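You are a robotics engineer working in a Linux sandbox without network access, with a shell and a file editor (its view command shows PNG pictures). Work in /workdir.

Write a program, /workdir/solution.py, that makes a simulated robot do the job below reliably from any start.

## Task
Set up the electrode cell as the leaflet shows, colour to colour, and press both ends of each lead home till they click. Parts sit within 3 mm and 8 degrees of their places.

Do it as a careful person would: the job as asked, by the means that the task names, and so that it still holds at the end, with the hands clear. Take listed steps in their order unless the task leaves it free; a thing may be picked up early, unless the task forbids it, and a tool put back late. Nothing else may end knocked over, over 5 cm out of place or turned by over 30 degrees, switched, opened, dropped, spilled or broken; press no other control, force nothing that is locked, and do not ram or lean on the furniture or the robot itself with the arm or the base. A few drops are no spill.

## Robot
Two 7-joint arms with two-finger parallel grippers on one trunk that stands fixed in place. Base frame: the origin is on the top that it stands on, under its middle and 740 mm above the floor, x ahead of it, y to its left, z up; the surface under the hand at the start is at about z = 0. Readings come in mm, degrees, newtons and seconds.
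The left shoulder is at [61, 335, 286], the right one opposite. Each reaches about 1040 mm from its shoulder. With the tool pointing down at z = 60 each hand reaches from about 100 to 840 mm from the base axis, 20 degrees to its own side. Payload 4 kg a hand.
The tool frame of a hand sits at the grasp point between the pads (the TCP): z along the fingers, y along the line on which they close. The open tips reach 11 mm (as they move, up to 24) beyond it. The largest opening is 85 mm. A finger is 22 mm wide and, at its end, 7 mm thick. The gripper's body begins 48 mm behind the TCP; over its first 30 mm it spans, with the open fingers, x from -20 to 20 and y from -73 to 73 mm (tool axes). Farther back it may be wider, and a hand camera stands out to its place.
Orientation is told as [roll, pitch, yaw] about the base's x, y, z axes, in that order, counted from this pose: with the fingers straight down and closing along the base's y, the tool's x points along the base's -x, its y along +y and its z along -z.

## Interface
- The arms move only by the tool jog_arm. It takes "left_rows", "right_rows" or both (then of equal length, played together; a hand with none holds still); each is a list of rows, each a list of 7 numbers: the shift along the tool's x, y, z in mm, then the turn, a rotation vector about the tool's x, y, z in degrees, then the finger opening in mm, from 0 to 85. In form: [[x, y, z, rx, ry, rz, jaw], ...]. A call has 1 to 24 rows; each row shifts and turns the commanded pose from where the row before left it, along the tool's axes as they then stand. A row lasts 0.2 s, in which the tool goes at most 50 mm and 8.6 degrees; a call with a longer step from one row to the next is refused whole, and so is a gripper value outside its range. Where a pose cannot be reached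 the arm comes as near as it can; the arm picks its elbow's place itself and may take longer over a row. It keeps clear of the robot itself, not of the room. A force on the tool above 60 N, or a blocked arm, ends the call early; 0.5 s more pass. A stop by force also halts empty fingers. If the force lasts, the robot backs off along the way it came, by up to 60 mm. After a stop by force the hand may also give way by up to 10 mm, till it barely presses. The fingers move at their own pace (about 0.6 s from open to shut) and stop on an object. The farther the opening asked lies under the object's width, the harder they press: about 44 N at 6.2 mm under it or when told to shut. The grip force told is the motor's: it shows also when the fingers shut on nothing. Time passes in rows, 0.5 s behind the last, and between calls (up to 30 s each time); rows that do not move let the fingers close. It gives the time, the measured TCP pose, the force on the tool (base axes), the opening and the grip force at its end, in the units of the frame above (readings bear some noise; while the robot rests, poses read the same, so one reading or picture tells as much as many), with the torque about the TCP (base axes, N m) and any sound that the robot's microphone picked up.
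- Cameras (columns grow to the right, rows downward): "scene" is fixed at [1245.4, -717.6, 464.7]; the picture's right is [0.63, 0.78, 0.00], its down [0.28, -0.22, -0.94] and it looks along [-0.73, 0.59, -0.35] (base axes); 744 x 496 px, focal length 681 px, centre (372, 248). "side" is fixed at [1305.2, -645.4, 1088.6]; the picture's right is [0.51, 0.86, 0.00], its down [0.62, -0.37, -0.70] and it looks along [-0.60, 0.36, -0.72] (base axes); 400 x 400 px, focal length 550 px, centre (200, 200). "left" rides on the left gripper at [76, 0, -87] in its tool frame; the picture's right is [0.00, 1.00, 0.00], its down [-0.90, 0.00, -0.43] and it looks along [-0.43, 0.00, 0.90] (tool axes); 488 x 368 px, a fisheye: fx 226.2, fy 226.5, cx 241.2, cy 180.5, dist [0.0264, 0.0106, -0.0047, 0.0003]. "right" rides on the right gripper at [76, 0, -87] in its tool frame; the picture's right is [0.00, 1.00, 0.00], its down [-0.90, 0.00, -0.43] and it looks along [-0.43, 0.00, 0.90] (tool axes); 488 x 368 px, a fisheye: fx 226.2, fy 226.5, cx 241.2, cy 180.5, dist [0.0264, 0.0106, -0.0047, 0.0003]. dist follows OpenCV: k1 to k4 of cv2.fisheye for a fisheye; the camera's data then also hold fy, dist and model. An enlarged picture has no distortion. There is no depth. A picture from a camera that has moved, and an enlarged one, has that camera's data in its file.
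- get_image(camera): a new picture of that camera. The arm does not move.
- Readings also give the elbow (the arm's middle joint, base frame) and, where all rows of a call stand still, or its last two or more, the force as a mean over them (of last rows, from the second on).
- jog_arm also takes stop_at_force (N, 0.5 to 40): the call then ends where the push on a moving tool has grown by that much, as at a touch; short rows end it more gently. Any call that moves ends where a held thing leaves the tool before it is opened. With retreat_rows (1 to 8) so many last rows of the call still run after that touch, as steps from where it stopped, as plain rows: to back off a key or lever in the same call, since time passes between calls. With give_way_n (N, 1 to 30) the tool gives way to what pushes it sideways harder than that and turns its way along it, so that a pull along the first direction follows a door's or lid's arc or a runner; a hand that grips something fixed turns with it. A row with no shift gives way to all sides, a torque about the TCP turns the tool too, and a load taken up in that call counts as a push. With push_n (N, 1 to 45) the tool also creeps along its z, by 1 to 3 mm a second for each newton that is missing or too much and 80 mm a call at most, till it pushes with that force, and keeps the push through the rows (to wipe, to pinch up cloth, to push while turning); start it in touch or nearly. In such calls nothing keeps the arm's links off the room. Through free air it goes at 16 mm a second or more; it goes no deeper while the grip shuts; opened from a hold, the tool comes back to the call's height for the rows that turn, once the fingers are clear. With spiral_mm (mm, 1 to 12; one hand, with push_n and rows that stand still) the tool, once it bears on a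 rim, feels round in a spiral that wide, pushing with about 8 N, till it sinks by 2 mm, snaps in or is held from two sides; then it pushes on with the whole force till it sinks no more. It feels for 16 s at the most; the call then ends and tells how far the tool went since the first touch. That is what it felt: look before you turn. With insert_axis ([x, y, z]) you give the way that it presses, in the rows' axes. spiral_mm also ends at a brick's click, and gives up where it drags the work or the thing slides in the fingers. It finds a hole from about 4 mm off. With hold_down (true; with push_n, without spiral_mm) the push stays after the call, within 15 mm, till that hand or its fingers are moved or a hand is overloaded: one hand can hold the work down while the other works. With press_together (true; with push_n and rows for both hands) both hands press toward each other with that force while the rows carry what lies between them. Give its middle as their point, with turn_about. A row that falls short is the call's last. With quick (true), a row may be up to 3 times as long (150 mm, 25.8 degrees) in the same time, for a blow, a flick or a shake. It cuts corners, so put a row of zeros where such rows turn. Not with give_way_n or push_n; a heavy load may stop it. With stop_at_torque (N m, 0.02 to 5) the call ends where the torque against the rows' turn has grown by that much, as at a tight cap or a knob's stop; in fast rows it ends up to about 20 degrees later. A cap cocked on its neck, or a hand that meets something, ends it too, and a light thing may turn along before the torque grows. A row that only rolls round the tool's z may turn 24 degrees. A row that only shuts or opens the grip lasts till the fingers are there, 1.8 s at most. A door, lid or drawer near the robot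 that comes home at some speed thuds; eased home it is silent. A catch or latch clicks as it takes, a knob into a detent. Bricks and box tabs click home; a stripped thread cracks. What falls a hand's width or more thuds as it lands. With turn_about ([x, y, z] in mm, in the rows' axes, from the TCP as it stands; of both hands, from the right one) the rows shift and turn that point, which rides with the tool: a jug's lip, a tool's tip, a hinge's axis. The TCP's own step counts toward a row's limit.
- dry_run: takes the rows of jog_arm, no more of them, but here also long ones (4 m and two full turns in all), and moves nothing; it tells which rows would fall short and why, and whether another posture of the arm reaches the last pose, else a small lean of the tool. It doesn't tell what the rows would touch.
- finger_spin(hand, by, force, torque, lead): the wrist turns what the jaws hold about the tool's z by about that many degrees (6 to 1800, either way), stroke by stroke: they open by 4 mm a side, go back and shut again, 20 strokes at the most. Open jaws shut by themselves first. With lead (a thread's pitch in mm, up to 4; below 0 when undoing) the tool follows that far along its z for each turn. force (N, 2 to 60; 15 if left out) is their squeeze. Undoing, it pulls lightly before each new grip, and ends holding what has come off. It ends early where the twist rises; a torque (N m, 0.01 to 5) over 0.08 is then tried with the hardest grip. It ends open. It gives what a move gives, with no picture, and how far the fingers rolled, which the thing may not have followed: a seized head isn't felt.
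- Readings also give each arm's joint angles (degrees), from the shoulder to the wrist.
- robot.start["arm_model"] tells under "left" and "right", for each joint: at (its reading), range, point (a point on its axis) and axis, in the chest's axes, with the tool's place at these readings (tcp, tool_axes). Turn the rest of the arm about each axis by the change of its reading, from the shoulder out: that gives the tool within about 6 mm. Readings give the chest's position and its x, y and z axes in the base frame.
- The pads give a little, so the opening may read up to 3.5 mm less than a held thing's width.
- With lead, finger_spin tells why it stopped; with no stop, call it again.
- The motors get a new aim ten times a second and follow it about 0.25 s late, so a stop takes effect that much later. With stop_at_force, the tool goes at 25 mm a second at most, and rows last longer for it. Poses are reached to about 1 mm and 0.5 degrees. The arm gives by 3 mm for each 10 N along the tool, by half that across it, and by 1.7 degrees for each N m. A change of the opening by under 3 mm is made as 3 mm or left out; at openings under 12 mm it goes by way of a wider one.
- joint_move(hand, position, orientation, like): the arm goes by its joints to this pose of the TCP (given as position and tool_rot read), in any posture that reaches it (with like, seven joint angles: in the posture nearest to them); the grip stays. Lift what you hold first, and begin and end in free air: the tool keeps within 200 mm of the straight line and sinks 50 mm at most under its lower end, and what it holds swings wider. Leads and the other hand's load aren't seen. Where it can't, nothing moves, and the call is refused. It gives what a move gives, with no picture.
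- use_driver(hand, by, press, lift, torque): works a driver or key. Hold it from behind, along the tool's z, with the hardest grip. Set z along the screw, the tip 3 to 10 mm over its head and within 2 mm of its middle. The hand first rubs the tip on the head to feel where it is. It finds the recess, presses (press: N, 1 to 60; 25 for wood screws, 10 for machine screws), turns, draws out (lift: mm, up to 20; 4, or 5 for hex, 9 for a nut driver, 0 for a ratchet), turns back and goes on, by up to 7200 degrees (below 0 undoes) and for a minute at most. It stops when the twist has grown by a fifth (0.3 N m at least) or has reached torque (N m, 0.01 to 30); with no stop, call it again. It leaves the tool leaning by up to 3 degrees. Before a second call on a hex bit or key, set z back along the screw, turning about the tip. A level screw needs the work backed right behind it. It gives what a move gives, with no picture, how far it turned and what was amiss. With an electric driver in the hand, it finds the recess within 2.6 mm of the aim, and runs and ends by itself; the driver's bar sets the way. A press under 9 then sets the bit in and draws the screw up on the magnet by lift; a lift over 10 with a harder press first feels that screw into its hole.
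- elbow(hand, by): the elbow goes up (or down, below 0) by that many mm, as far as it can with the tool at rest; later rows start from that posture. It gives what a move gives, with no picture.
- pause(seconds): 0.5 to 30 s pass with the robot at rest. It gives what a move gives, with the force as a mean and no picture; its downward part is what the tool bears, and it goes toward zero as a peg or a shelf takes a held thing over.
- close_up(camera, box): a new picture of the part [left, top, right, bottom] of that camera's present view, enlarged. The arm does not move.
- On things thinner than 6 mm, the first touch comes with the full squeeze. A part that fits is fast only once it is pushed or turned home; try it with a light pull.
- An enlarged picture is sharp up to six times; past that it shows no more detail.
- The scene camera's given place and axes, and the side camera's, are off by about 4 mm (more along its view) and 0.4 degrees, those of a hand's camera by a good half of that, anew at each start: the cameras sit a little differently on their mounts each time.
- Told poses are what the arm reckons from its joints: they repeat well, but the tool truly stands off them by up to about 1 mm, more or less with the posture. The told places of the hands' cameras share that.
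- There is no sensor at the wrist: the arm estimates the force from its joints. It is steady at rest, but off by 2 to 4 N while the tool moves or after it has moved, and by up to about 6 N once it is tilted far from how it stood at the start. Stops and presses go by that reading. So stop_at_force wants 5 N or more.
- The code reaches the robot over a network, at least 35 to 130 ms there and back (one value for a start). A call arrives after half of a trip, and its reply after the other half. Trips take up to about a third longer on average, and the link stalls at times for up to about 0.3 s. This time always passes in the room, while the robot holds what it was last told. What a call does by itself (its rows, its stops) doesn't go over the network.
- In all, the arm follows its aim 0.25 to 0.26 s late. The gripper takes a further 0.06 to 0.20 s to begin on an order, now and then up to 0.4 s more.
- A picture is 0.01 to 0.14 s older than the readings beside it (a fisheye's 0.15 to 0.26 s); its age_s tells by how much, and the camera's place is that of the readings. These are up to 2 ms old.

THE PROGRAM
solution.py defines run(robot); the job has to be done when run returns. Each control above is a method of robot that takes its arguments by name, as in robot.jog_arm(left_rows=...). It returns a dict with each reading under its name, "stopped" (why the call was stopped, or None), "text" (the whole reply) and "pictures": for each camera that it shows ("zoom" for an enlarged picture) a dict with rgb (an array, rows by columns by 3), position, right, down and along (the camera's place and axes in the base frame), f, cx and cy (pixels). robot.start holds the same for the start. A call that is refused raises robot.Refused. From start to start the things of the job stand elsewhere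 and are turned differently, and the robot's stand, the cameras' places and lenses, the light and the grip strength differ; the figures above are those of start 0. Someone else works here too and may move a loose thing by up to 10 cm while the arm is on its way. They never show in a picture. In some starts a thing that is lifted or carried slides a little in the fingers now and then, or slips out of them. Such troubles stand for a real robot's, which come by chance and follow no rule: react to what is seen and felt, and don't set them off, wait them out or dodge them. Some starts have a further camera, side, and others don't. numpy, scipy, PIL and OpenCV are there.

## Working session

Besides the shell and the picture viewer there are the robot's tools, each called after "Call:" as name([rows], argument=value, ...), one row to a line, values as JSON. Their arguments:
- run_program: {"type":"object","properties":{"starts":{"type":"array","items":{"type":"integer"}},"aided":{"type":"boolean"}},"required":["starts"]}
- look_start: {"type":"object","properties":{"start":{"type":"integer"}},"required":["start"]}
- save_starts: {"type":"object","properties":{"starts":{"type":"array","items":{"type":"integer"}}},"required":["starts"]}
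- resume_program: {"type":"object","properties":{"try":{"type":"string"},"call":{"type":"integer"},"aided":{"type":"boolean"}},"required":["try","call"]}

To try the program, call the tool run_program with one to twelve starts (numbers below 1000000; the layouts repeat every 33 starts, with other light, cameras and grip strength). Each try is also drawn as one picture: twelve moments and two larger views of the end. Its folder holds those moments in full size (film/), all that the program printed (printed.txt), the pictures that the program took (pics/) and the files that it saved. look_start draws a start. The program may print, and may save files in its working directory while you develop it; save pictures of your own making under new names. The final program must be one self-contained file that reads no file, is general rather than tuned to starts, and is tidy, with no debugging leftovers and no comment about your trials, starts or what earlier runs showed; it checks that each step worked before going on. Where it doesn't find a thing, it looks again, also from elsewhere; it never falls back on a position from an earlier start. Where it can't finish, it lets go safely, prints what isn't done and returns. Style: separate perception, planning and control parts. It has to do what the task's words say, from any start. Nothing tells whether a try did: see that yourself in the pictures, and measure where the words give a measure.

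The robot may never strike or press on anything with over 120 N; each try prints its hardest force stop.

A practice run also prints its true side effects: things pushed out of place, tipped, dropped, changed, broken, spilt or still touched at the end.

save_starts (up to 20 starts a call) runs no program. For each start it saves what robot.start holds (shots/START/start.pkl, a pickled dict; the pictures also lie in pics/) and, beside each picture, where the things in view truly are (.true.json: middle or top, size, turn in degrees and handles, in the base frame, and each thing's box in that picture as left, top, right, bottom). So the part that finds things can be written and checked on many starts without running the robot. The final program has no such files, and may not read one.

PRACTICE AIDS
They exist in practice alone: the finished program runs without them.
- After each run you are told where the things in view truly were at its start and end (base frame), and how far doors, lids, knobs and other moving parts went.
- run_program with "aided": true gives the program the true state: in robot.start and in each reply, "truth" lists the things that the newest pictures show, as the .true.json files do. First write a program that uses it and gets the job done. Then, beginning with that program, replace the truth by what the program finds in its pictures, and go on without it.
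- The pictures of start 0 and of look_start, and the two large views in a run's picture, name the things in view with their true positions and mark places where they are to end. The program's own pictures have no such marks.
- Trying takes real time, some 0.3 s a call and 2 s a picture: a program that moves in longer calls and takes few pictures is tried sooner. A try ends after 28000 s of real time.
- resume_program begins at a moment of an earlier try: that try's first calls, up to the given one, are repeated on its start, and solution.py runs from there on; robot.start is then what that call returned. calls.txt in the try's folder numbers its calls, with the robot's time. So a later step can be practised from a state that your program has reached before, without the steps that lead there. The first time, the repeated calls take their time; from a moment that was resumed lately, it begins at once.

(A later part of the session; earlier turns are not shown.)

```bash
cd /workdir && cat src/h_worker.py src/i_job.py
```

```text
class Helper:
    """The other hand. It waits out of the way, looks from the side at a connector that is being put on,
    and holds the potentiostat while a plug is pushed in."""

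    def __init__(self, hand, working_hand, scene):
        self.hand, self.working_hand, self.scene = hand, working_hand, scene

    def world(self, without=()):
        world = self.scene.obstacles(without, other_arm=False)
        world.solids += self.working_hand.solids()
        return world

    def travel(self, stations, posture):
        try:
            return self.hand.travel(self.world(), stations, posture, self.scene.cruise())
        finally:
            self.scene.other_arm = self.hand.solids()

    def park(self):
        hand, world = self.hand, self.world()
        tools = pose([300, -270 * self.scene.open_side, 500], DOWN @ turn(Z, np.arange(0, 360, 30.0)))
        postures, cost = hand.arm.best_postures(tools[:, None], world)
        cost += squeeze(world.room(tools, hand_spheres(85)) - 20) + abs(postures - hand.joints).max(-1)
        any(self.travel([tools[i]], postures[i]) for i in cheapest(cost)[:4])

    def look(self, target, **wishes):
        """A picture of a place at the working hand's fingertips, if there is a way to see it."""
        hand = self.hand
        for distance in (270, 350):
            for tool, posture in plan_view(hand.arm, self.world(), hand.joints, target, distance, (40, 55, 30), spare=70, **wishes):
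                if self.travel([tool], posture):
                    return hand.picture(target, 45)
        return None

    @contextmanager
    def holding(self, advance):
        """Bear down on the potentiostat, clear of the working hand as that goes on by the advance."""
        hand, scene = self.hand, self.scene
        try:
            hand.grip(0)
            room = self.world(["potentiostat"])
            room.solids += placed(pose(advance), self.working_hand.solids())
            places = carry(scene.poses["potentiostat"], block([30, 70, 110], [15, 40], [84]))
            for tool, posture in plan_touch(hand.arm, room, places):
                if self.travel([backed(tool, 30), tool], posture):
                    if not hand.feel(backed(tool, -6), 2.5):
                        hand.hold_down(25)
                    break
            yield
        finally:
            hand.go(backed(hand.aim, 40), 15)
            self.park()


class Worker:
    """Takes parts and puts them where they belong."""

    def __init__(self, hand, helper, scene, observer):
        self.hand, self.helper, self.scene, self.observer = hand, helper, scene, observer
        self.held = None                # the part's pose in the tool frame
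        self.source = None              # the tool pose and the posture at which it was taken

    def travel(self, stations, posture, world=None, cruise=None):
        if not self.hand.travel(world or self.scene.obstacles(), stations, posture, self.scene.cruise() if cruise is None else cruise):
            raise Trouble("the hand finds no way")

    @contextmanager
    def gripping(self, tool, gape):
        """Come the last of the way to a pose with open fingers; should the grip go wrong, open and back out."""
        hand = self.hand
        try:
            hand.feel(hand.line_up(tool, axis(tool, 2), (36, 20)))
            if gap(hand.pose, tool)[0] > 2.5:
                raise Trouble("something is under the fingers")
            yield
        except Trouble:
            self.scene.misses.append(tool)
            if hand.jaw < gape:
                hand.feel(tool)
                hand.grip(gape)
            hand.go(backed(tool, HOVER), 10)
            raise

    def lift(self, height):
        """Go straight up, unless what is held is caught on something."""
        top = shifted(self.hand.aim, height * Z)
        if not any(self.hand.feel(top, 5, 12) for _ in range(2)):
            raise Trouble("the load is caught")

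    def take(self, name, plan):
        """Grip a part and lift it clear."""
        hand, scene, how = self.hand, self.scene, HANDLING[sort_of(name)]
        expected = scene.poses[name]
        tool = expected @ plan.grasp
        hand.grip(plan.gape)
        self.travel([backed(tool, HOVER), tool], plan.pick_posture)
        if not self.observer.refine(name):
            scene.misses.append(tool)
            raise Trouble(f"the {name} isn't where it was")
        tool = shifted(tool, (origin(scene.poses[name]) - origin(expected)) * [1, 1, 0])
        with self.gripping(tool, plan.gape):
            hand.grip(how.hold)
            if not how.width - 3.5 < hand.opening < how.width + 1.5 + plan.gape - how.gape:
                raise Trouble(f"the fingers don't hold the {name}")
            held = centred(name, invert(hand.pose) @ scene.poses[name])
            self.lift(how.lift + 10)
        self.held, self.source, hand.load = held, (tool, plan.pick_posture), load_spheres(name, held)
        del scene.poses[name]
        scene.unrack(name)
        self.check_grip(name)

    def holds(self, name):
        """Whether the part is in the fingers; if it has slipped out, it is taken to lie below them."""
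        how = HANDLING[sort_of(name)]
        if self.held is not None and self.hand.opening < (how.width + how.hold) / 2 - 0.5:
            self.scene.lose(name, origin(self.hand.pose @ self.held))
            self.held = self.hand.load = None
        return self.held is not None

    def check_grip(self, name):
        if not self.holds(name):
            raise Trouble(f"the {name} has slipped out")

    def let_go(self, name, opening, then=None):
        """Open, perhaps close again above what has dropped, and back out. Then open so that nothing stays in the fingers."""
        hand = self.hand
        self.scene.poses[name] = hand.pose @ self.held
        hand.grip(opening)
        self.held = hand.load = None
        if then:
            hand.rest()
            hand.grip(then)
        hand.go(backed(hand.aim, 20), 7)
        hand.go(backed(hand.aim, 30))
        if sort_of(name) in TAILS:
            hand.grip(45)

    def put_down(self, name, tool, posture):
        """Carry the held part to a free spot, where the tool has this pose, and leave it there."""
        hand, lift = self.hand, HANDLING[sort_of(name)].lift
        self.travel([shifted(tool, (lift + 10) * Z), tool], posture, self.scene.tethered(name))
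        self.check_grip(name)
        with suppress(Trouble):                           # a part that has swung in the fingers touches early
            hand.feel(shifted(hand.line_up(tool, -Z, (lift + 4, lift)), -1.5 * Z), 2)
        hand.ease(-Z)
        self.let_go(name, hand.opening + 12)

    def put_back(self, name):
        """Leave the part where it was taken from; if there is no way there, below the hand."""
        with suppress(Trouble):
            if self.holds(name):
                self.put_down(name, *self.source)
        if self.holds(name):
            self.hand.feel(shifted(self.hand.aim, (self.source[0][2, 3] - self.hand.aim[2, 3]) * Z), 5)
            self.let_go(name, self.hand.opening + 12)

    def fetch(self, name, plan):
        self.take(name, plan)
        self.put_down(name, plan.goal @ invert(self.held), plan.place_posture)

    def hoist(self, name, plan):
        """Lift an end of a lead by its cable, and lay it out elsewhere."""
        hand, scene = self.hand, self.scene
        hand.grip(CORD_GAPE)
        self.travel([backed(plan.tool, HOVER), plan.tool], plan.pick_posture)
        with self.gripping(plan.tool, CORD_GAPE):
            hand.grip(0)
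            self.lift(50)
            if hand.opening < 0.8:
                raise Trouble("the fingers don't hold the cable")
        try:
            world, height = scene.tethered(name, plan.hang - 2 * KINDS[name].size, [name]), max(plan.hang + 60, 190)
            hand.feel(hand.arm.raised(hand.aim, height), 5, 12)
            hand.load = np.array([[*(hand.aim[2, :3] * -depth + 20 * Z), 15] for depth in np.arange(15, plan.hang - 15, 20)])
            self.travel([hand.arm.raised(plan.touchdown, height), plan.touchdown, plan.release], plan.place_posture, world, 0)
            hand.rest(1.5)
            hand.feel(plan.touchdown, 5, 10)
            hand.feel(plan.release, 5, 10)
        finally:
            scene.lose(name, origin(hand.pose) + origin(plan.touchdown - plan.release) * 0.7)
            hand.load = None
            hand.grip(30)
            hand.go(backed(hand.aim, 50), 15)

    def lay_out(self, name, plan):
        """Lift a lead clear by its connector and let its plug down in the open. Otherwise the plug would be
        dragged against the potentiostat."""
        hand, scene, plug_name = self.hand, self.scene, ends_of(colour_of(name))[0]
        for tool, posture in plan_layout(hand.arm, scene, name, plan.goal @ invert(self.held), plan.place_posture):
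            if hand.travel(scene.obstacles(), [tool], posture, scene.cruise()):
                self.check_grip(name)
                scene.poses[plug_name] = pose(origin(tool) * [1, 1, 0]) @ KINDS[plug_name].rests[0].attitude
        if hand.aim[2, 3] > DANGLE:
            hand.rest(3)
            hand.go(shifted(hand.aim, (DANGLE - 10 - hand.aim[2, 3]) * Z), 15)

    def present(self, name, plan):
        """Carry the held part to just before its seat. Gives the tool pose at which it is in there, and the way in."""
        scene, how = self.scene, HANDLING[sort_of(name)]
        for _ in range(3):
            tool, way = plan.goal @ invert(self.held), -axis(plan.goal, 2)
            self.travel([shifted(tool, -(how.entry + STANDOFF) * way), tool], plan.place_posture, scene.tethered(name))
            self.check_grip(name)
            seat, before = scene.seat(name), self.held
            self.held = self.observer.sight(name, before, self.helper) if how.catch else self.observer.in_hand(name, before)
            self.hand.load = load_spheres(name, self.held)
            if np.less(gap(before, self.held), (6, 6)).all():
                return shifted(plan.goal, origin(scene.seat(name) - seat)) @ invert(self.held), way
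            plan = plan_seat(self.hand.arm, scene, name, invert(self.held), self.hand.joints)
            if plan.cost == np.inf:
                break
        raise Trouble(f"the {name} has moved in the fingers")

    def steadied(self, name, advance):
        return self.helper.holding(advance) if sort_of(name) == "plug" else nullcontext()

    def insert(self, name, plan):
        """Carry the held part to its seat, put it in and let go. Tells whether it clicked."""
        hand, how = self.hand, HANDLING[sort_of(name)]
        tool, way = self.present(name, plan)
        start, clicks = hand.aim, hand.link.clicks
        with self.steadied(name, origin(tool - start)):
            try:
                (self.mate if how.catch else self.push_in)(name, tool, way)
            except Trouble:
                hand.go(start, 5)
                raise
            self.let_go(name, how.leave, 12 if name == "magnet" else None)
        return hand.link.clicks > clicks

    def push_in(self, name, tool, way):
        """Take the tool along the way to the pose at which the held part is in its seat."""
        hand, how = self.hand, HANDLING[sort_of(name)]
        home = hand.line_up(tool, way, (how.entry + 9, how.entry + 3))
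        if name == "magnet":
            hand.feel(home, 2)
        else:
            hand.feel(shifted(home, 4 * way), 2)
            if origin(tool - hand.pose) @ way > 2:
                hand.seek(way)
            hand.ease(way)
        if origin(tool - hand.pose) @ way > 2.5:
            raise Trouble(f"the {name} doesn't go in")

    def mate(self, name, tool, way):
        """Find the seat of the held end by light touches round where it is expected, and push it home."""
        hand, how, clicks = self.hand, HANDLING[sort_of(name)], self.hand.link.clicks
        inside = 0.8 * how.entry + 0.3
        for touch in range(4 if sort_of(name) == "connector" else 8):
            goal = shifted(tool, frame(way, X + Z) @ heading(137.5 * touch) * 1.15 * np.sqrt(touch))
            hand.go(shifted(goal, -(how.entry + 13) * way), 5)
            hand.go(shifted(hand.line_up(goal, way, (how.entry + 8, how.entry + 3)), -(how.entry + 1.5) * way))
            idle = hand.force
            hand.press(shifted(goal, -(inside - 1) * way), way, idle, 6, 1.5)
            self.check_grip(name)
            if origin(goal - hand.pose) @ way < inside:
                hand.press(shifted(goal, 4 * way), way, idle, 30)
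                hand.rest()
                if hand.link.clicks > clicks or -3 < origin(goal - hand.pose) @ way < how.catch + 1.5:
                    return hand.ease(way)
                break
            hand.go(shifted(hand.aim, -10 * way), 5)
        raise Trouble(f"the {name} doesn't go in")

    def press_home(self, name):
        """Press on an end that is in its seat; tells whether it clicked, or is as far in as it goes."""
        hand, way, clicks = self.hand, -axis(self.scene.seat(name), 2), self.hand.link.clicks
        gape, hold = (18, 7) if sort_of(name) == "plug" else (0, 0)
        hand.grip(gape)
        for tool, posture in plan_press(hand.arm, self.scene, name):
            start = shifted(tool, -5 * way)
            if hand.travel(self.scene.obstacles(), [backed(start, HOVER), start], posture, self.scene.cruise()):
                with self.steadied(name, origin(tool - hand.pose)):
                    with self.gripping(start, gape):
                        hand.grip(hold)
                    firm = hand.press(shifted(tool, 11 * way), way, hand.force, 32)
                    hand.rest()
                    hand.go(shifted(hand.pose, -4 * way), 5)
                    hand.grip(gape)
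                    hand.go(backed(hand.aim, HOVER), 10)
                return firm or hand.link.clicks > clicks
        return False

    def nudge_magnet(self):
        """Drag the magnet toward the middle of the glass."""
        hand = self.hand
        (start, end), posture = plan_nudge(hand.arm, self.scene)
        hand.grip(STRADDLE)
        self.travel([backed(start, HOVER), start], posture)
        hand.feel(shifted(hand.line_up(start, -Z, (52, 46)), -4 * Z), 2)
        if abs(hand.pose[2, 3] - start[2, 3]) < 3:
            for _ in range(4):
                rest = origin(end - hand.pose) * [1, 1, 0]
                if norm(rest) > 0.5:
                    hand.go(shifted(hand.aim, rest), 2)
        hand.go(shifted(hand.aim, 8 * Z), 4)
        hand.go(backed(start, HOVER), 15)


# ======================================================================================
# The job
# ======================================================================================

class Job:
    ATTEMPTS = 8

    def __init__(self, robot):
        link = Link(robot)
        open_side = np.sign(robot.start["pictures"]["scene"]["position"][1])
        self.hand, other_hand = (Hand(link, name) for name in ("left", "right")[::int(open_side)])
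        self.scene = Scene(open_side)
        self.observer = Observer(self.hand, self.scene)
        self.helper = Helper(other_hand, self.hand, self.scene)
        self.worker = Worker(self.hand, self.helper, self.scene, self.observer)

    def prepare(self):
        """Take the other arm out of the way and get to know the table."""
        scene, observer = self.scene, self.observer
        for hand in (self.helper.hand, self.hand):
            hand.go(hand.arm.raised(hand.aim, 380))
        self.helper.park()
        self.helper.hand.cast = self.hand.link.colour_cast(self.helper.hand.name)
        tiles = observer.survey()
        scene.note("leaflet", find_leaflet(tiles, scene.open_side)[0])
        observer.sketch(["potentiostat", "holder", "lid", "glass", "magnet", *PLUGS, *CONNECTORS], tiles)
        observer.locate("potentiostat")
        observer.calibrate()
        observer.locate("potentiostat")
        observer.align_scene_camera()
        observer.locate("holder")

    def pick(self, name):
        """Take a part so that it can be put in; one that lies awkwardly is first moved to a better spot."""
        scene, arm = self.scene, self.hand.arm
        for toll in (2, 4, 6, np.inf):                    # what a further detour has to save
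            if name not in [f"{colour} electrode" for colour in scene.racked]:
                self.observer.locate(name)
            plan = Plan() if name in scene.doubtful and toll < np.inf else plan_install(arm, scene, name)
            fetch = plan_fetch(arm, scene, name) if plan.cost > 5 + toll else Plan()
            least = min(plan.cost, fetch.cost + toll)
            awkward = least > 8 + toll and sort_of(name) in TAILS
            hoist = plan_hoist(arm, scene, name, self.observer.inspect_cord(name)) if awkward else Hoist()
            if hoist.cost + 4 + toll < least:
                self.worker.hoist(name, hoist)
            elif least < plan.cost:
                self.worker.fetch(name, fetch)
            else:
                break
        if plan.cost == np.inf:
            raise Trouble(f"the hand can't get at the {name}")
        self.worker.take(name, plan)
        return plan

    def put_in(self, name, plan):
        """Put the held part in, at the third go if need be; tells whether it clicked."""
        try:
            for _ in range(2):
                with suppress(Trouble):
                    return self.worker.insert(name, plan)
                self.worker.check_grip(name)
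            return self.worker.insert(name, plan)
        finally:
            if name in CONNECTORS:
                self.helper.park()

    def centre_magnet(self):
        for _ in range(8):
            if gap(self.scene.poses["magnet"], self.scene.seat("magnet"))[0] < 1.9:
                return
            self.worker.nudge_magnet()
            if not self.observer.check("magnet"):
                break
        raise Trouble("the magnet doesn't get to the middle of the glass")

    def attempt(self, name, again):
        """One try at bringing a part to its seat. After a failed one, things may be elsewhere: even in their seats."""
        scene, observer, sort, clicked = self.scene, self.observer, sort_of(name), False
        if sort == "plug":
            observer.find_sockets()
        elif again and name == "glass":
            observer.locate("potentiostat")
        elif again and sort == "electrode" and scene.racked:
            observer.locate("holder")
        if not (again and observer.check(name)):
            plan = self.pick(name)
            if sort == "connector" and not scene.seated.intersection(ends_of(colour_of(name))):
                self.worker.lay_out(name, plan)
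            clicked = self.put_in(name, plan)
            if not observer.check(name):
                raise Trouble(f"the {name} isn't in its seat")
        if sort in TAILS and not clicked and not (self.worker.press_home(name) and observer.check(name)):
            raise Trouble(f"the {name} doesn't click")
        if name == "magnet":
            self.centre_magnet()
        scene.seated.add(name)

    def install(self, names, urgency=lambda name: 0, failures=0):
        """Bring parts to their seats, the most urgent first, trying again after each trouble."""
        failures = dict.fromkeys(names, failures)
        while failures:
            name = min(failures, key=lambda one: (failures[one] // 2, -urgency(one)))
            try:
                self.attempt(name, failures[name] > 0)
                del failures[name]
            except Trouble:
                self.worker.put_back(name)
                failures[name] += 1
                if failures[name] == self.ATTEMPTS:
                    raise

    def distance(self, name, other):
        """How far a part lies, seen from above, from the seat of another."""
        known = name in self.scene.poses
        return norm(origin(self.scene.poses[name] - self.scene.seat(other))[:2]) if known else np.inf

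    def plug_urgency(self, name):
        """First come plugs that another would cover; else the cables lie best if the nearest to the cell is first."""
        return -min(70, *(self.distance(name, other) for other in PLUGS if other != name)) - SOCKETS[colour_of(name)] / 100

    def do(self):
        scene = self.scene
        self.prepare()
        for name in SEATS:
            if sort_of(name) not in TAILS:
                self.install([name])
        self.install(CONNECTORS, lambda name: -self.distance(name, name))     # a far lead is dragged across the near ones
        self.observer.sketch(PLUGS, self.observer.survey())
        self.install(PLUGS, self.plug_urgency)
        for name in ["yellow electrode", *CONNECTORS, *PLUGS]:
            if not self.observer.check(name):
                scene.seated.remove(name)
                self.install([name], failures=1)

    def withdraw(self):
        """Take both hands well clear."""
        with suppress(Trouble):
            self.observer.stand_over(np.array([350, 200 * self.scene.open_side, 0.0]), 520, (90, 75, 60), spare=340)


def run(robot):
    job = Job(robot)
    try:
        job.do()
    except Trouble as trouble:
        print(f"Given up, as {trouble}. Not done:", ", ".join(name for name in SEATS if name not in job.scene.seated))
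    job.withdraw()
```

```bash
cd /workdir && cat src/e_plan.py
```

```text
class Handling(NamedTuple):
    """How a kind of part is gripped, by its round body, and put in."""
    width: float
    body: tuple                         # the stretch of its axis that the pads may hold
    bite: float                         # how much of that they should
    steepest: float                     # how far the fingers may lean from that axis as it goes in
    gape: float                         # the opening to come with, the one to hold with and the one to let go with
    hold: float
    leave: float
    lift: float                         # how far it is lifted clear
    entry: float                        # how far it goes into its seat
    mouth: float                        # how far the seat's mouth lies behind the seated part's origin
    catch: float                        # how far before its seat it meets a catch


HOVER = 60.0                            # the hand takes a last look from so far before a grasp
STANDOFF = 16.0                         # and with the part so far before its seat's mouth
STRADDLE = 34.0                         # the opening with one finger inside the glass and one outside
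DANGLE = 400.0                          # how far a lead reaches down from its connector
CORD_GAPE = 16.0                        # the opening to come to a cable with
HANDLING = {
    "glass": Handling(56, (25, 60), 22, 30, 72, 52, 66, 15, 11, 11, 0),
    "magnet": Handling(19, (0, 11), 4, 0, 29, 15.5, 21, 15, 45, 45, 0),
    "lid": Handling(60, (8, 22), 12, 30, 76, 55, 70, 15, 10, 8, 0),
    "electrode": Handling(12, (-14, 14), 17, 105, 22, 6, 18, 48, 44, -14, 0),
    "connector": Handling(15, (-10.5, 10.5), 13, 105, 22, 5, 21, 25, 10, -15, 5),
    "plug": Handling(12, (-7, 14), 19, 105, 20, 3, 18, 25, 14, -14, 5),
}


def centred(name, held):
    """How a round part lies in the tool frame once the pads have closed on its sides or its ends."""
    along = axis(held, 2)
    flat = unit(along * (Y if abs(along[1]) > 0.75 else X + Z))
    place = middle(name, held) if name != "lid" else origin(held)
    R = turn(unit(np.cross(along, flat)), angle(along, flat))
    return pose(place * [1, 0, 1], R) @ shifted(held, -place)


def load_spheres(name, held):
    """Spheres round a part that lies so in the tool frame."""
    rows = []
    for T, half, _ in placed(held, KINDS[name].solids):
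        radius = min(half)
        spans = [np.linspace(radius - h, h - radius, int(np.ceil((h - radius) / radius * 1.5)) + 1) for h in half]
        rows += [(*centre, radius) for centre in carry(T, block(*spans))]
    return np.array(rows)


def covered(G, stations, tip):
    """Which of these places on a part's axis the pads cover."""
    line = carry(invert(G), stations[:, None] * Z)
    return (abs(line[..., 0]) < 10.5) & (line[..., 2] < tip - 1.5) & (line[..., 2] > tip - 30)


def grasps(name, T, least=0.45):
    """Tool poses on a part, in its own frame, and how poor a hold each gives."""
    how, upright = HANDLING[sort_of(name)], abs(T[2, 2]) > 0.7
    low, high = how.body
    if upright:
        rolls, stations = np.arange(0, 180, 15), high - np.array([0.5, 0.75][:1 + (name != "magnet")]) * how.bite
    else:                                                 # close level with the table
        rolls, stations = np.degrees(np.arctan2(T[2, 1], T[2, 0])) + np.array([0, -10, 10]), np.arange(low - 6, high + 7, 2)
    roll, tilt, station, flip = grid(rolls, np.arange(-150, 151, 15), stations, [0, 180])
    keep = abs(tilt) <= (45 if upright else 150)
    roll, tilt, station, flip = roll[keep], tilt[keep], station[keep], flip[keep]
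    G = pose(station[:, None] * Z, turn(Z, roll) @ turn(Y, tilt) @ DOWN @ turn(Z, flip))
    tools, tip = T @ G, tip_reach(how.width)
    down = -tools[:, 2, 2]
    corner = 11 * abs(tools[:, 2, 0]) + (how.gape / 2 + 7) * abs(tools[:, 2, 1])
    floor = T[2, 3] - (how.width / 2 if not upright else 100 if sort_of(name) == "electrode" else 0)
    depth = np.minimum(np.interp(abs(tilt), [0, 90], [how.bite / 2, 7]),
                       (tools[:, 2, 3] - corner - floor - 2) / np.maximum(down, 0.05))
    G = G @ pose((depth - tip)[:, None] * Z)
    held = 0.5 * covered(G, np.arange(low + 0.25, high, 0.5), tip).sum(1)
    cost = (12 if how.catch and least > 0.3 else 4) * (1 - np.minimum(held / (0.88 * how.bite - 0.5), 1)) + (1 - down) + 5 * abs(tools[:, 2, 1])
    keep = (held >= least * how.bite) & (down > 0.45)
    G, cost = G[keep], cost[keep]
    own = Obstacles(KINDS[name].solids[1:], -np.inf)
    cost += squeeze(np.minimum(*(own.room(G, hand_spheres(w)) for w in (how.gape, how.width))) + 0.5) / 2
    return G[np.isfinite(cost)], cost[np.isfinite(cost)]


def squeeze(room):
    """The cost of having so little room."""
    return np.where(room > 0.3, 4 * np.exp(-np.maximum(room, 0) / 2.5), np.inf)


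def backed(tools, distance):
    return tools @ pose(-distance * Z)


def cheapest(cost, likeness=None):
    """The indices of the finite costs, lowest first; of those that are alike, only the lowest."""
    order = np.argsort(cost)[:np.isfinite(cost).sum()]
    if likeness is None or not len(order):
        return order
    return order[np.sort(np.unique(np.round(likeness[order]), axis=0, return_index=True)[1])]


def manner(name, G):
    """What tells grasps apart as a part goes in: their roll doesn't, unless the part's own does."""
    return np.c_[G[:, 2, 0] * 10, G[:, 2, 2] * 10, G[:, 2, 3] / 2, G[:, 0, :2] * 10 * (name == "lid"),
                 G[:, 0, :3] * (sort_of(name) == "connector")]


def reach_costs(arm, world, tools, gape):
    """Postures and costs to come to these tool poses with open fingers, and to lift from them."""
    postures, cost = arm.best_postures(np.stack([backed(tools, HOVER), tools, shifted(tools, 50 * Z)], 1), world)
    live = np.isfinite(cost)
    cost[live] += 2 * squeeze(np.min([world.room(backed(tools[live], d), hand_spheres(gape)) for d in (0, 20, HOVER)], 0))
    return postures, cost


def shunned(scene, tools):
    """The cost of trying again much like what went wrong."""
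    return sum(5 * np.exp(-(distance / 30) ** 2 - (degrees / 20) ** 2)
               for distance, degrees in (gap(miss, tools) for miss in scene.misses))


def tangle(tools, gape, strands, snag=14.0):
    """The cost of the cables and ends that would get under the open fingers, or between them and be snagged."""
    local, radii = carry(invert(tools), strands[:, :3]), strands[:, 3]
    behind = tip_reach(gape) + 1 + radii - local[..., 2]
    x, y = abs(local[..., 0]) - radii, abs(local[..., 1]) - radii - gape / 2
    within = (behind > 0) & (x < np.interp(behind, [36, 46], [12, 22]))
    between, under = within & (y < 0), within & (y > -2 * radii) & (y < np.interp(behind, [0, 8, 38, 48], [8, 14, 15, 36]))
    flat, thick = strands[:, 2] < 4.5, radii > 3.6
    return np.maximum(between * np.where(flat, 0.3, 1) * snag, under * np.where(thick, 12, np.where(flat, 1, 3))).max(-1, initial=0)


def pick_costs(arm, scene, name, tools, gape):
    """Postures and costs to take a part from where it is with the hand at these poses."""
    world = scene.obstacles([name], -5)
    postures, cost = reach_costs(arm, world, tools, gape)
    live = np.isfinite(cost)
    lifted = np.min([world.room(shifted(tools[live], height * Z), hand_spheres(gape - 6)) for height in (18, 36, 54)], 0)
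    own, others = scene.strands(name)
    cost[live] += squeeze(lifted + 1) + shunned(scene, tools[live]) + tangle(tools[live], gape, own, 1.5) + tangle(tools[live], gape, others)
    return postures, cost


def is_overhung(scene, name):
    """Whether a loose end of a lead would catch on something as it is lifted."""
    if sort_of(name) not in TAILS:
        return False
    spheres = load_spheres(name, scene.poses[name])
    return scene.obstacles([name], -5).clearance(spheres[:, :3] + np.arange(15, 70, 8)[:, None, None] * Z, spheres[:, 3]).min() < -1


def seat_costs(arm, scene, name, G, goals):
    """Postures and costs to put a part, gripped so, into each of the goals."""
    host, how = SEATS[name][0], HANDLING[sort_of(name)]
    world = scene.obstacles([name, host if host != "potentiostat" else "glass"], -5)
    tools = goals @ G
    before = shifted(tools, axis(goals[0], 2) * (how.entry + STANDOFF))
    postures, cost = arm.best_postures(np.stack([before, tools, backed(tools, 40)], 1), world)
    if angle(axis(G, 2), -Z) > how.steepest + 1:
        cost += np.inf
    live = np.isfinite(cost)
    if live.any():
        closed, open_ = hand_spheres(how.width), hand_spheres(how.leave)
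        cost[live] += squeeze(np.min([world.room(before[live], closed), world.room(tools[live], closed),
                                      *(world.room(backed(tools[live], d), open_) for d in (0, 15, 40))], 0))
    return postures, cost


def seat_options(scene, name):
    """The poses that a part may take in its seat, and their costs."""
    sort, seat = sort_of(name), scene.seat(name)
    goals = seat @ spin(Z, np.arange(0, 360, 360 if sort == "lid" else 5 if sort == "connector" else 10))
    cost = np.zeros(len(goals))
    if sort == "magnet":                                  # the fingers don't reach the glass's floor
        goals = shifted(goals, 11.5 * Z)
    if sort == "connector":                               # its cable should run clear of the pins, toward its plug
        others = [carry(scene.seat(other), 20 * Z) for other in SEATS if "electrode" in other and other != SEATS[name][0]]
        cable = carry(goals, TAILS[sort] + np.arange(-7, 33, 4)[:, None] * X)
        cost += 2.5 * np.exp(-(norm((cable[:, :, None] - others)[..., :2]).min((1, 2)) / 13) ** 2)
        plug_at = origin(scene.seat(name.replace("connector", "plug")) @ pose(150 * Z))
        cost += (angle(axis(goals, 0), (plug_at - origin(seat)) * [1, 1, 0]) / 130) ** 2
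    return goals, cost


class Plan(NamedTuple):
    cost: float = np.inf                # infinity if there is no way
    grasp: np.ndarray = None            # the tool in the part's frame
    gape: float = 0.0
    pick_posture: np.ndarray = None
    goal: np.ndarray = None             # the part's pose
    place_posture: np.ndarray = None


def plan_seat(arm, scene, name, grasp, posture):
    """The best way for a part that is gripped so to go into its seat, from about this posture."""
    goals, goal_costs = seat_options(scene, name)
    postures, cost = seat_costs(arm, scene, name, grasp, goals)
    cost += goal_costs + 0.5 * abs(postures - posture).max(1)
    return Plan(cost.min(), grasp, HANDLING[sort_of(name)].gape, posture, goals[cost.argmin()], postures[cost.argmin()])


def plan_install(arm, scene, name):
    """The best way to take a part from where it is to its seat."""
    T, best = scene.poses[name], Plan()
    G, hold_costs = grasps(name, T)
    if not len(G) or is_overhung(scene, name):
        return best
    picks, costs = pick_costs(arm, scene, name, T @ G, HANDLING[sort_of(name)].gape)
    costs += hold_costs
    for i in cheapest(costs, manner(name, G)):
        if costs[i] + 0.5 < best.cost:
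            plan = plan_seat(arm, scene, name, G[i], picks[i])
            best = min(best, plan._replace(cost=plan.cost + costs[i]), key=lambda one: one.cost)
    return best


def free_spots(scene, name):
    """Places on the table before the potentiostat to put a part down on, and the cost of how hemmed in they are."""
    x, y = grid(np.arange(-190, 171, 60), [-140, -180, -215])
    places, world = carry(scene.poses["potentiostat"], np.c_[x, y, 0 * x]) * [1, 1, 0], scene.tethered(name, 0, [name])
    places = places[norm(places - world.leash[0]) < world.leash[1]]
    room = Obstacles(world.solids, -np.inf).distance(places + 8 * Z) - KINDS[name].size
    cost = 2 * np.exp(-room / 25)
    for colour in LEADS:
        ends = [origin(scene.poses[end]) * [1, 1, 0] for end in ends_of(colour) if end in scene.poses and end != name]
        if ends:
            cost += 4 * np.exp(-norm(places[:, None] - np.linspace(ends[0], ends[-1], 20)).min(1) / 35)
    return places[room > 10], cost[room > 10]


def handy_poses(arm, scene, name):
    """Poses on the free spots, and the costs of taking a part from them to its seat."""
    T, how, world = scene.poses[name], HANDLING[sort_of(name)], scene.obstacles([name], -5)
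    places, crowding = free_spots(scene, name)
    if abs(T[2, 2]) < 0.7:
        height, R = how.width / 2, frame(axis(T, 2) * [1, 1, 0], axis(T, 0))
    else:
        height, R = T[2, 3] - scene.ground(name), T[:3, :3]
    spot, yaw = grid(range(len(places)), np.arange(0, 360, 30))
    poses = pose(places[spot.astype(int)] + height * Z, turn(Z, yaw) @ R)
    goals, goal_costs = seat_options(scene, name)
    G, hold_costs = grasps(name, pose(height * Z, R))
    kinds = cheapest(hold_costs, manner(name, G))[:60]
    rest = np.array([hold_costs[i] + (seat_costs(arm, scene, name, G[i], goals)[1] + goal_costs).min() for i in kinds])
    cost = np.full(len(poses), np.inf)
    for i in cheapest(rest)[:4 * bool(len(poses))]:
        cost = np.minimum(cost, rest[i] + reach_costs(arm, world, poses @ G[kinds[i]], how.gape)[1])
    return poses, cost + crowding[spot.astype(int)]


def plan_fetch(arm, scene, name):
    """The best way to put a part down where it is handy. For that any hold will do, also one by its
    ends or a skew one, in which the closing fingers turn it. The cost is that of going on from there,
    or that of the grip if it is greater."""
    T, how, world = scene.poses[name], HANDLING[sort_of(name)], scene.obstacles([name], -5)
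    poses, onward = handy_poses(arm, scene, name)
    G, hold_costs = grasps(name, T, 0.2)
    if not len(G) or not np.isfinite(onward).any() or is_overhung(scene, name):
        return Plan()
    poses, onward = poses[np.isfinite(onward)], onward[np.isfinite(onward)]
    distance, degrees = gap(T, poses)
    stations = np.arange(-30.0, 30)
    pads = covered(G, stations, tip_reach(how.width))
    off_middle = abs(pads @ stations) / pads.sum(1)
    holds = [(0, 0)] if abs(T[2, 2]) > 0.7 else [(0, skew) for skew in (0, -15, 15, -30, 30, -45, 45)]
    holds += [(90, skew) for skew in (0, -15, 15, -30, 30) if len(holds) > 1 and sort_of(name) == "connector"]
    best, lowest = Plan(), np.inf
    for across, skew in holds:
        K, gape = spin(T[2, :3], across + skew), how.gape + across / 12 + 32 * np.sin(np.radians(abs(skew)))
        picks, costs = pick_costs(arm, scene, name, T @ K @ G, gape)
        costs += hold_costs + (skew / 22) ** 2 + across / 90 + (off_middle / 2) ** 2 * bool(across or skew)
        costs += squeeze(np.minimum(Obstacles(KINDS[name].solids, -np.inf).room(K @ G, hand_spheres(gape)) + 2,
                                    Obstacles(KINDS[name].solids[1:], -np.inf).room(K @ G, hand_spheres(gape - 7)) + 2))
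        grips = spin(T[2, :3], across) @ G
        for i in cheapest(costs, np.c_[G[:, :3, 2] * 10, G[:, :3, 0]])[:3]:
            if costs[i] + onward.min() < lowest:
                postures, cost = reach_costs(arm, world, poses @ grips[i], gape)
                cost += costs[i] + onward + distance / 250 + degrees / 90 + 0.5 * abs(postures - picks[i]).max(1)
                if cost.min() < lowest:
                    j, lowest = cost.argmin(), cost.min()
                    best = Plan(max(onward[j], costs[i] - 2), K @ G[i], gape, picks[i], poses[j], postures[j])
    return best


class Hoist(NamedTuple):
    """A way to move an end of a lead by its cable."""
    cost: float = np.inf
    tool: np.ndarray = None             # the pose to grip the cable at
    pick_posture: np.ndarray = None
    hang: float = 0.0                   # how far the end dangles below the fingers
    touchdown: np.ndarray = None        # the pose at which it meets the table again
    release: np.ndarray = None          # and the one at which it lies there
    place_posture: np.ndarray = None


def plan_hoist(arm, scene, name, cord):
    """The best way to lift an end that the fingers can't get at, and to lay it out on a free spot."""
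    world, tip = scene.obstacles([name], -5), tip_reach(CORD_GAPE)
    sure = np.flatnonzero((cord.lengths > 10) & (cord.errors < 4))
    which, tilt, bearing, roll = grid(sure, [0, 20, 40], np.arange(0, 360, 45), np.arange(0, 360, 22.5))
    which, R = which.astype(int), turn(Z, bearing) @ turn(Y, tilt) @ DOWN @ turn(Z, roll)
    askew = abs(cord.directions[which, None] @ R)[:, 0]
    corner = 11 * abs(R[:, 2, 0]) + (CORD_GAPE / 2 + 7) * abs(R[:, 2, 1])
    depth = np.minimum(8.0, (cord.places[which, 2] + 1.5 - corner) / -R[:, 2, 2])
    keep = (askew[:, 1] < 0.4) & (askew[:, 2] < 0.8) & (depth > 1.5) & ((tilt > 0) | (bearing == 0))
    which, tools = which[keep], backed(pose(cord.places[which], R), (tip - depth)[:, None])[keep]
    spots, crowding = free_spots(scene, name)
    if not len(tools) or not len(spots):
        return Hoist()
    strands = np.concatenate([rows[(rows[:, 3] > 3.6) | (colour != colour_of(name))] for colour, rows in scene.cables.items()])
    picks, costs = reach_costs(arm, world, tools, CORD_GAPE)
    costs += (3 * askew[keep, 1] + (8 - depth[keep]) / 4 + (cord.lengths / 30 + cord.errors / 3)[which]
              + shunned(scene, tools) + tangle(tools, CORD_GAPE, strands)
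              + squeeze(np.min([world.room(shifted(tools, height * Z), hand_spheres(0)) for height in (20, 40, 60)], 0)))
    spot, yaw = grid(range(len(spots)), np.arange(0, 360, 45))
    crowding += 3 * np.exp(-norm(spots - origin(scene.poses[name])) / 60)
    spots, crowding = spots[spot.astype(int)], crowding[spot.astype(int)]
    toward_cell, best = unit((origin(scene.seat("glass")) - spots) * [1, 0.2, 0]), Hoist()
    for i in cheapest(costs, which[:, None] // 3)[:4]:
        hang, R = cord.lengths[which[i]] + 2 * KINDS[name].size, turn(Z, yaw) @ tools[i, :3, :3]
        touchdown = pose(spots + (hang + tip) * Z, R)
        release = pose(spots + (hang - KINDS[name].size) * toward_cell + (tip + 14) * Z, R)
        world = scene.tethered(name, cord.lengths[which[i]], [name])
        postures, cost = arm.best_postures(np.stack([touchdown, release, backed(release, 50)], 1), world)
        cost += (costs[i] + crowding + abs(postures - picks[i]).max(1) + angle(heading(yaw), X) / 90
                 + squeeze(np.min([world.room(T, hand_spheres(CORD_GAPE)) for T in (touchdown, release)], 0) / 4))
        if cost.min() < best.cost:
            j = cost.argmin()
            best = Hoist(cost[j], tools[i], picks[i], hang, touchdown[j], release[j], postures[j])
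    return best


def plan_layout(arm, scene, name, tool, posture):
    """Tool poses and postures to lift a lead by its connector, from above its plug, and to let the plug down
    on a free spot. They are near to the pose and the posture in which the connector goes onto its electrode."""
    plug_name, world = ends_of(colour_of(name))[0], scene.obstacles()
    spots, crowding = free_spots(scene, plug_name)
    x, y, _ = carry(invert(scene.poses["potentiostat"]), spots).T
    places = list(spots[cheapest(crowding + abs(x + 130) / 200 + abs(y + 215) / 30)[:1]])
    if plug_name in scene.poses:
        places.insert(0, origin(scene.poses[plug_name]))
    stops = []
    for place in (place + (DANGLE + 180) * Z for place in places):
        tools = np.array([arm.raised(T, 0) for T in pose(place, turn(Z, np.arange(0, 360, 15.0)) @ tool[:3, :3])])
        postures, cost = arm.best_postures(np.stack([tools, shifted(tools, -190 * Z)], 1), world)
        cost += norm(origin(tools) - place) / 30 + abs(postures - posture).max(1) + squeeze(world.room(tools, hand_spheres(15)) / 4)
        stops += [(tools[i], postures[i]) for i in cheapest(cost)[:1]]
    return stops


def plan_touch(arm, world, places):
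    """The tool pose and the posture to bear down on one of these places with closed fingertips."""
    which, tilt, bearing, roll = grid(range(len(places)), [0, 15, 30], np.arange(0, 360, 45), np.arange(0, 360, 45))
    R = turn(Z, bearing) @ turn(Y, tilt) @ DOWN @ turn(Z, roll)
    corner = 11 * abs(R[:, 2, 0]) + 7 * abs(R[:, 2, 1])
    tools = backed(pose(places[which.astype(int)] + corner[:, None] * Z, R), tip_reach(0))
    postures, cost = arm.best_postures(np.stack([backed(tools, HOVER), tools], 1), world)
    cost += tilt / 30 + squeeze(np.min([world.room(backed(tools, d), hand_spheres(0)) for d in (0, HOVER)], 0) / 8)
    return [(tools[i], postures[i]) for i in cheapest(cost)[:6]]


def plan_press(arm, scene, name):
    """Tool poses and postures to press on an end that is in its seat: on a connector's top, or on the
    shoulder of a plug, with the fingers round its tail."""
    T, world = scene.poses[name], scene.obstacles([name, SEATS[name][0]] if sort_of(name) == "connector" else [name])
    if sort_of(name) == "connector":
        return plan_touch(arm, world, carry(T, 10.5 * Z)[None])
    behind = carry(T, (14 + 11) * Z) + (tip_reach(7) - 8) * Z
    tools = pose(behind, frame(-Z, axis(scene.seat(name), 2) * [[1], [-1]]))
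    postures, cost = arm.best_postures(np.stack([backed(tools, HOVER), tools], 1), world)
    return [(tools[i], postures[i]) for i in cheapest(cost)]


def plan_nudge(arm, scene):
    """How to drag the magnet toward the middle of the glass with one fingertip on its top, while the other
    finger stays outside the wall. Gives the tool poses at both ends of the stroke, and the posture."""
    glass, magnet = (origin(scene.poses[name]) for name in ("glass", "magnet"))
    bearing, flip, face, share = grid(np.arange(0, 360, 15), [0, 180], np.arange(11, 16), [1, 0.7, 0.5, 0.25])
    spheres, half = hand_spheres(STRADDLE), share[:, None] * (glass - magnet) * [0.5, 0.5, 0]
    midway = pose(glass + heading(bearing) * (face + STRADDLE / 2)[:, None] + (15 + tip_reach(STRADDLE)) * Z,
                  turn(Z, bearing + 90 + flip) @ DOWN)
    strokes = np.stack([shifted(midway, -half), shifted(midway, half)], 1)
    beside = abs(carry(invert(strokes[:, 0]), magnet))
    off_top = np.hypot(np.maximum(beside[:, 0] - 10, 0), np.maximum(abs(beside[:, 1] - STRADDLE / 2 - 3.5) - 3.5, 0))
    points = carry(strokes, spheres[0]) - glass
    wall = np.hypot(norm(points[..., :2]) - 26.5, np.maximum(points[..., 2] - 58.5, 0)) - 1.5 - spheres[1]
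    world = scene.obstacles(["glass", "magnet"])
    postures, cost = arm.best_postures(strokes, world)
    cost += squeeze(wall.min((1, 2))) + squeeze(world.room(strokes, spheres).min(1)) + squeeze(6.5 - off_top) + 4 * (1 - share)
    if cost.min() == np.inf:
        raise Trouble("no finger gets at the magnet")
    return strokes[cost.argmin()], postures[cost.argmin()]
```

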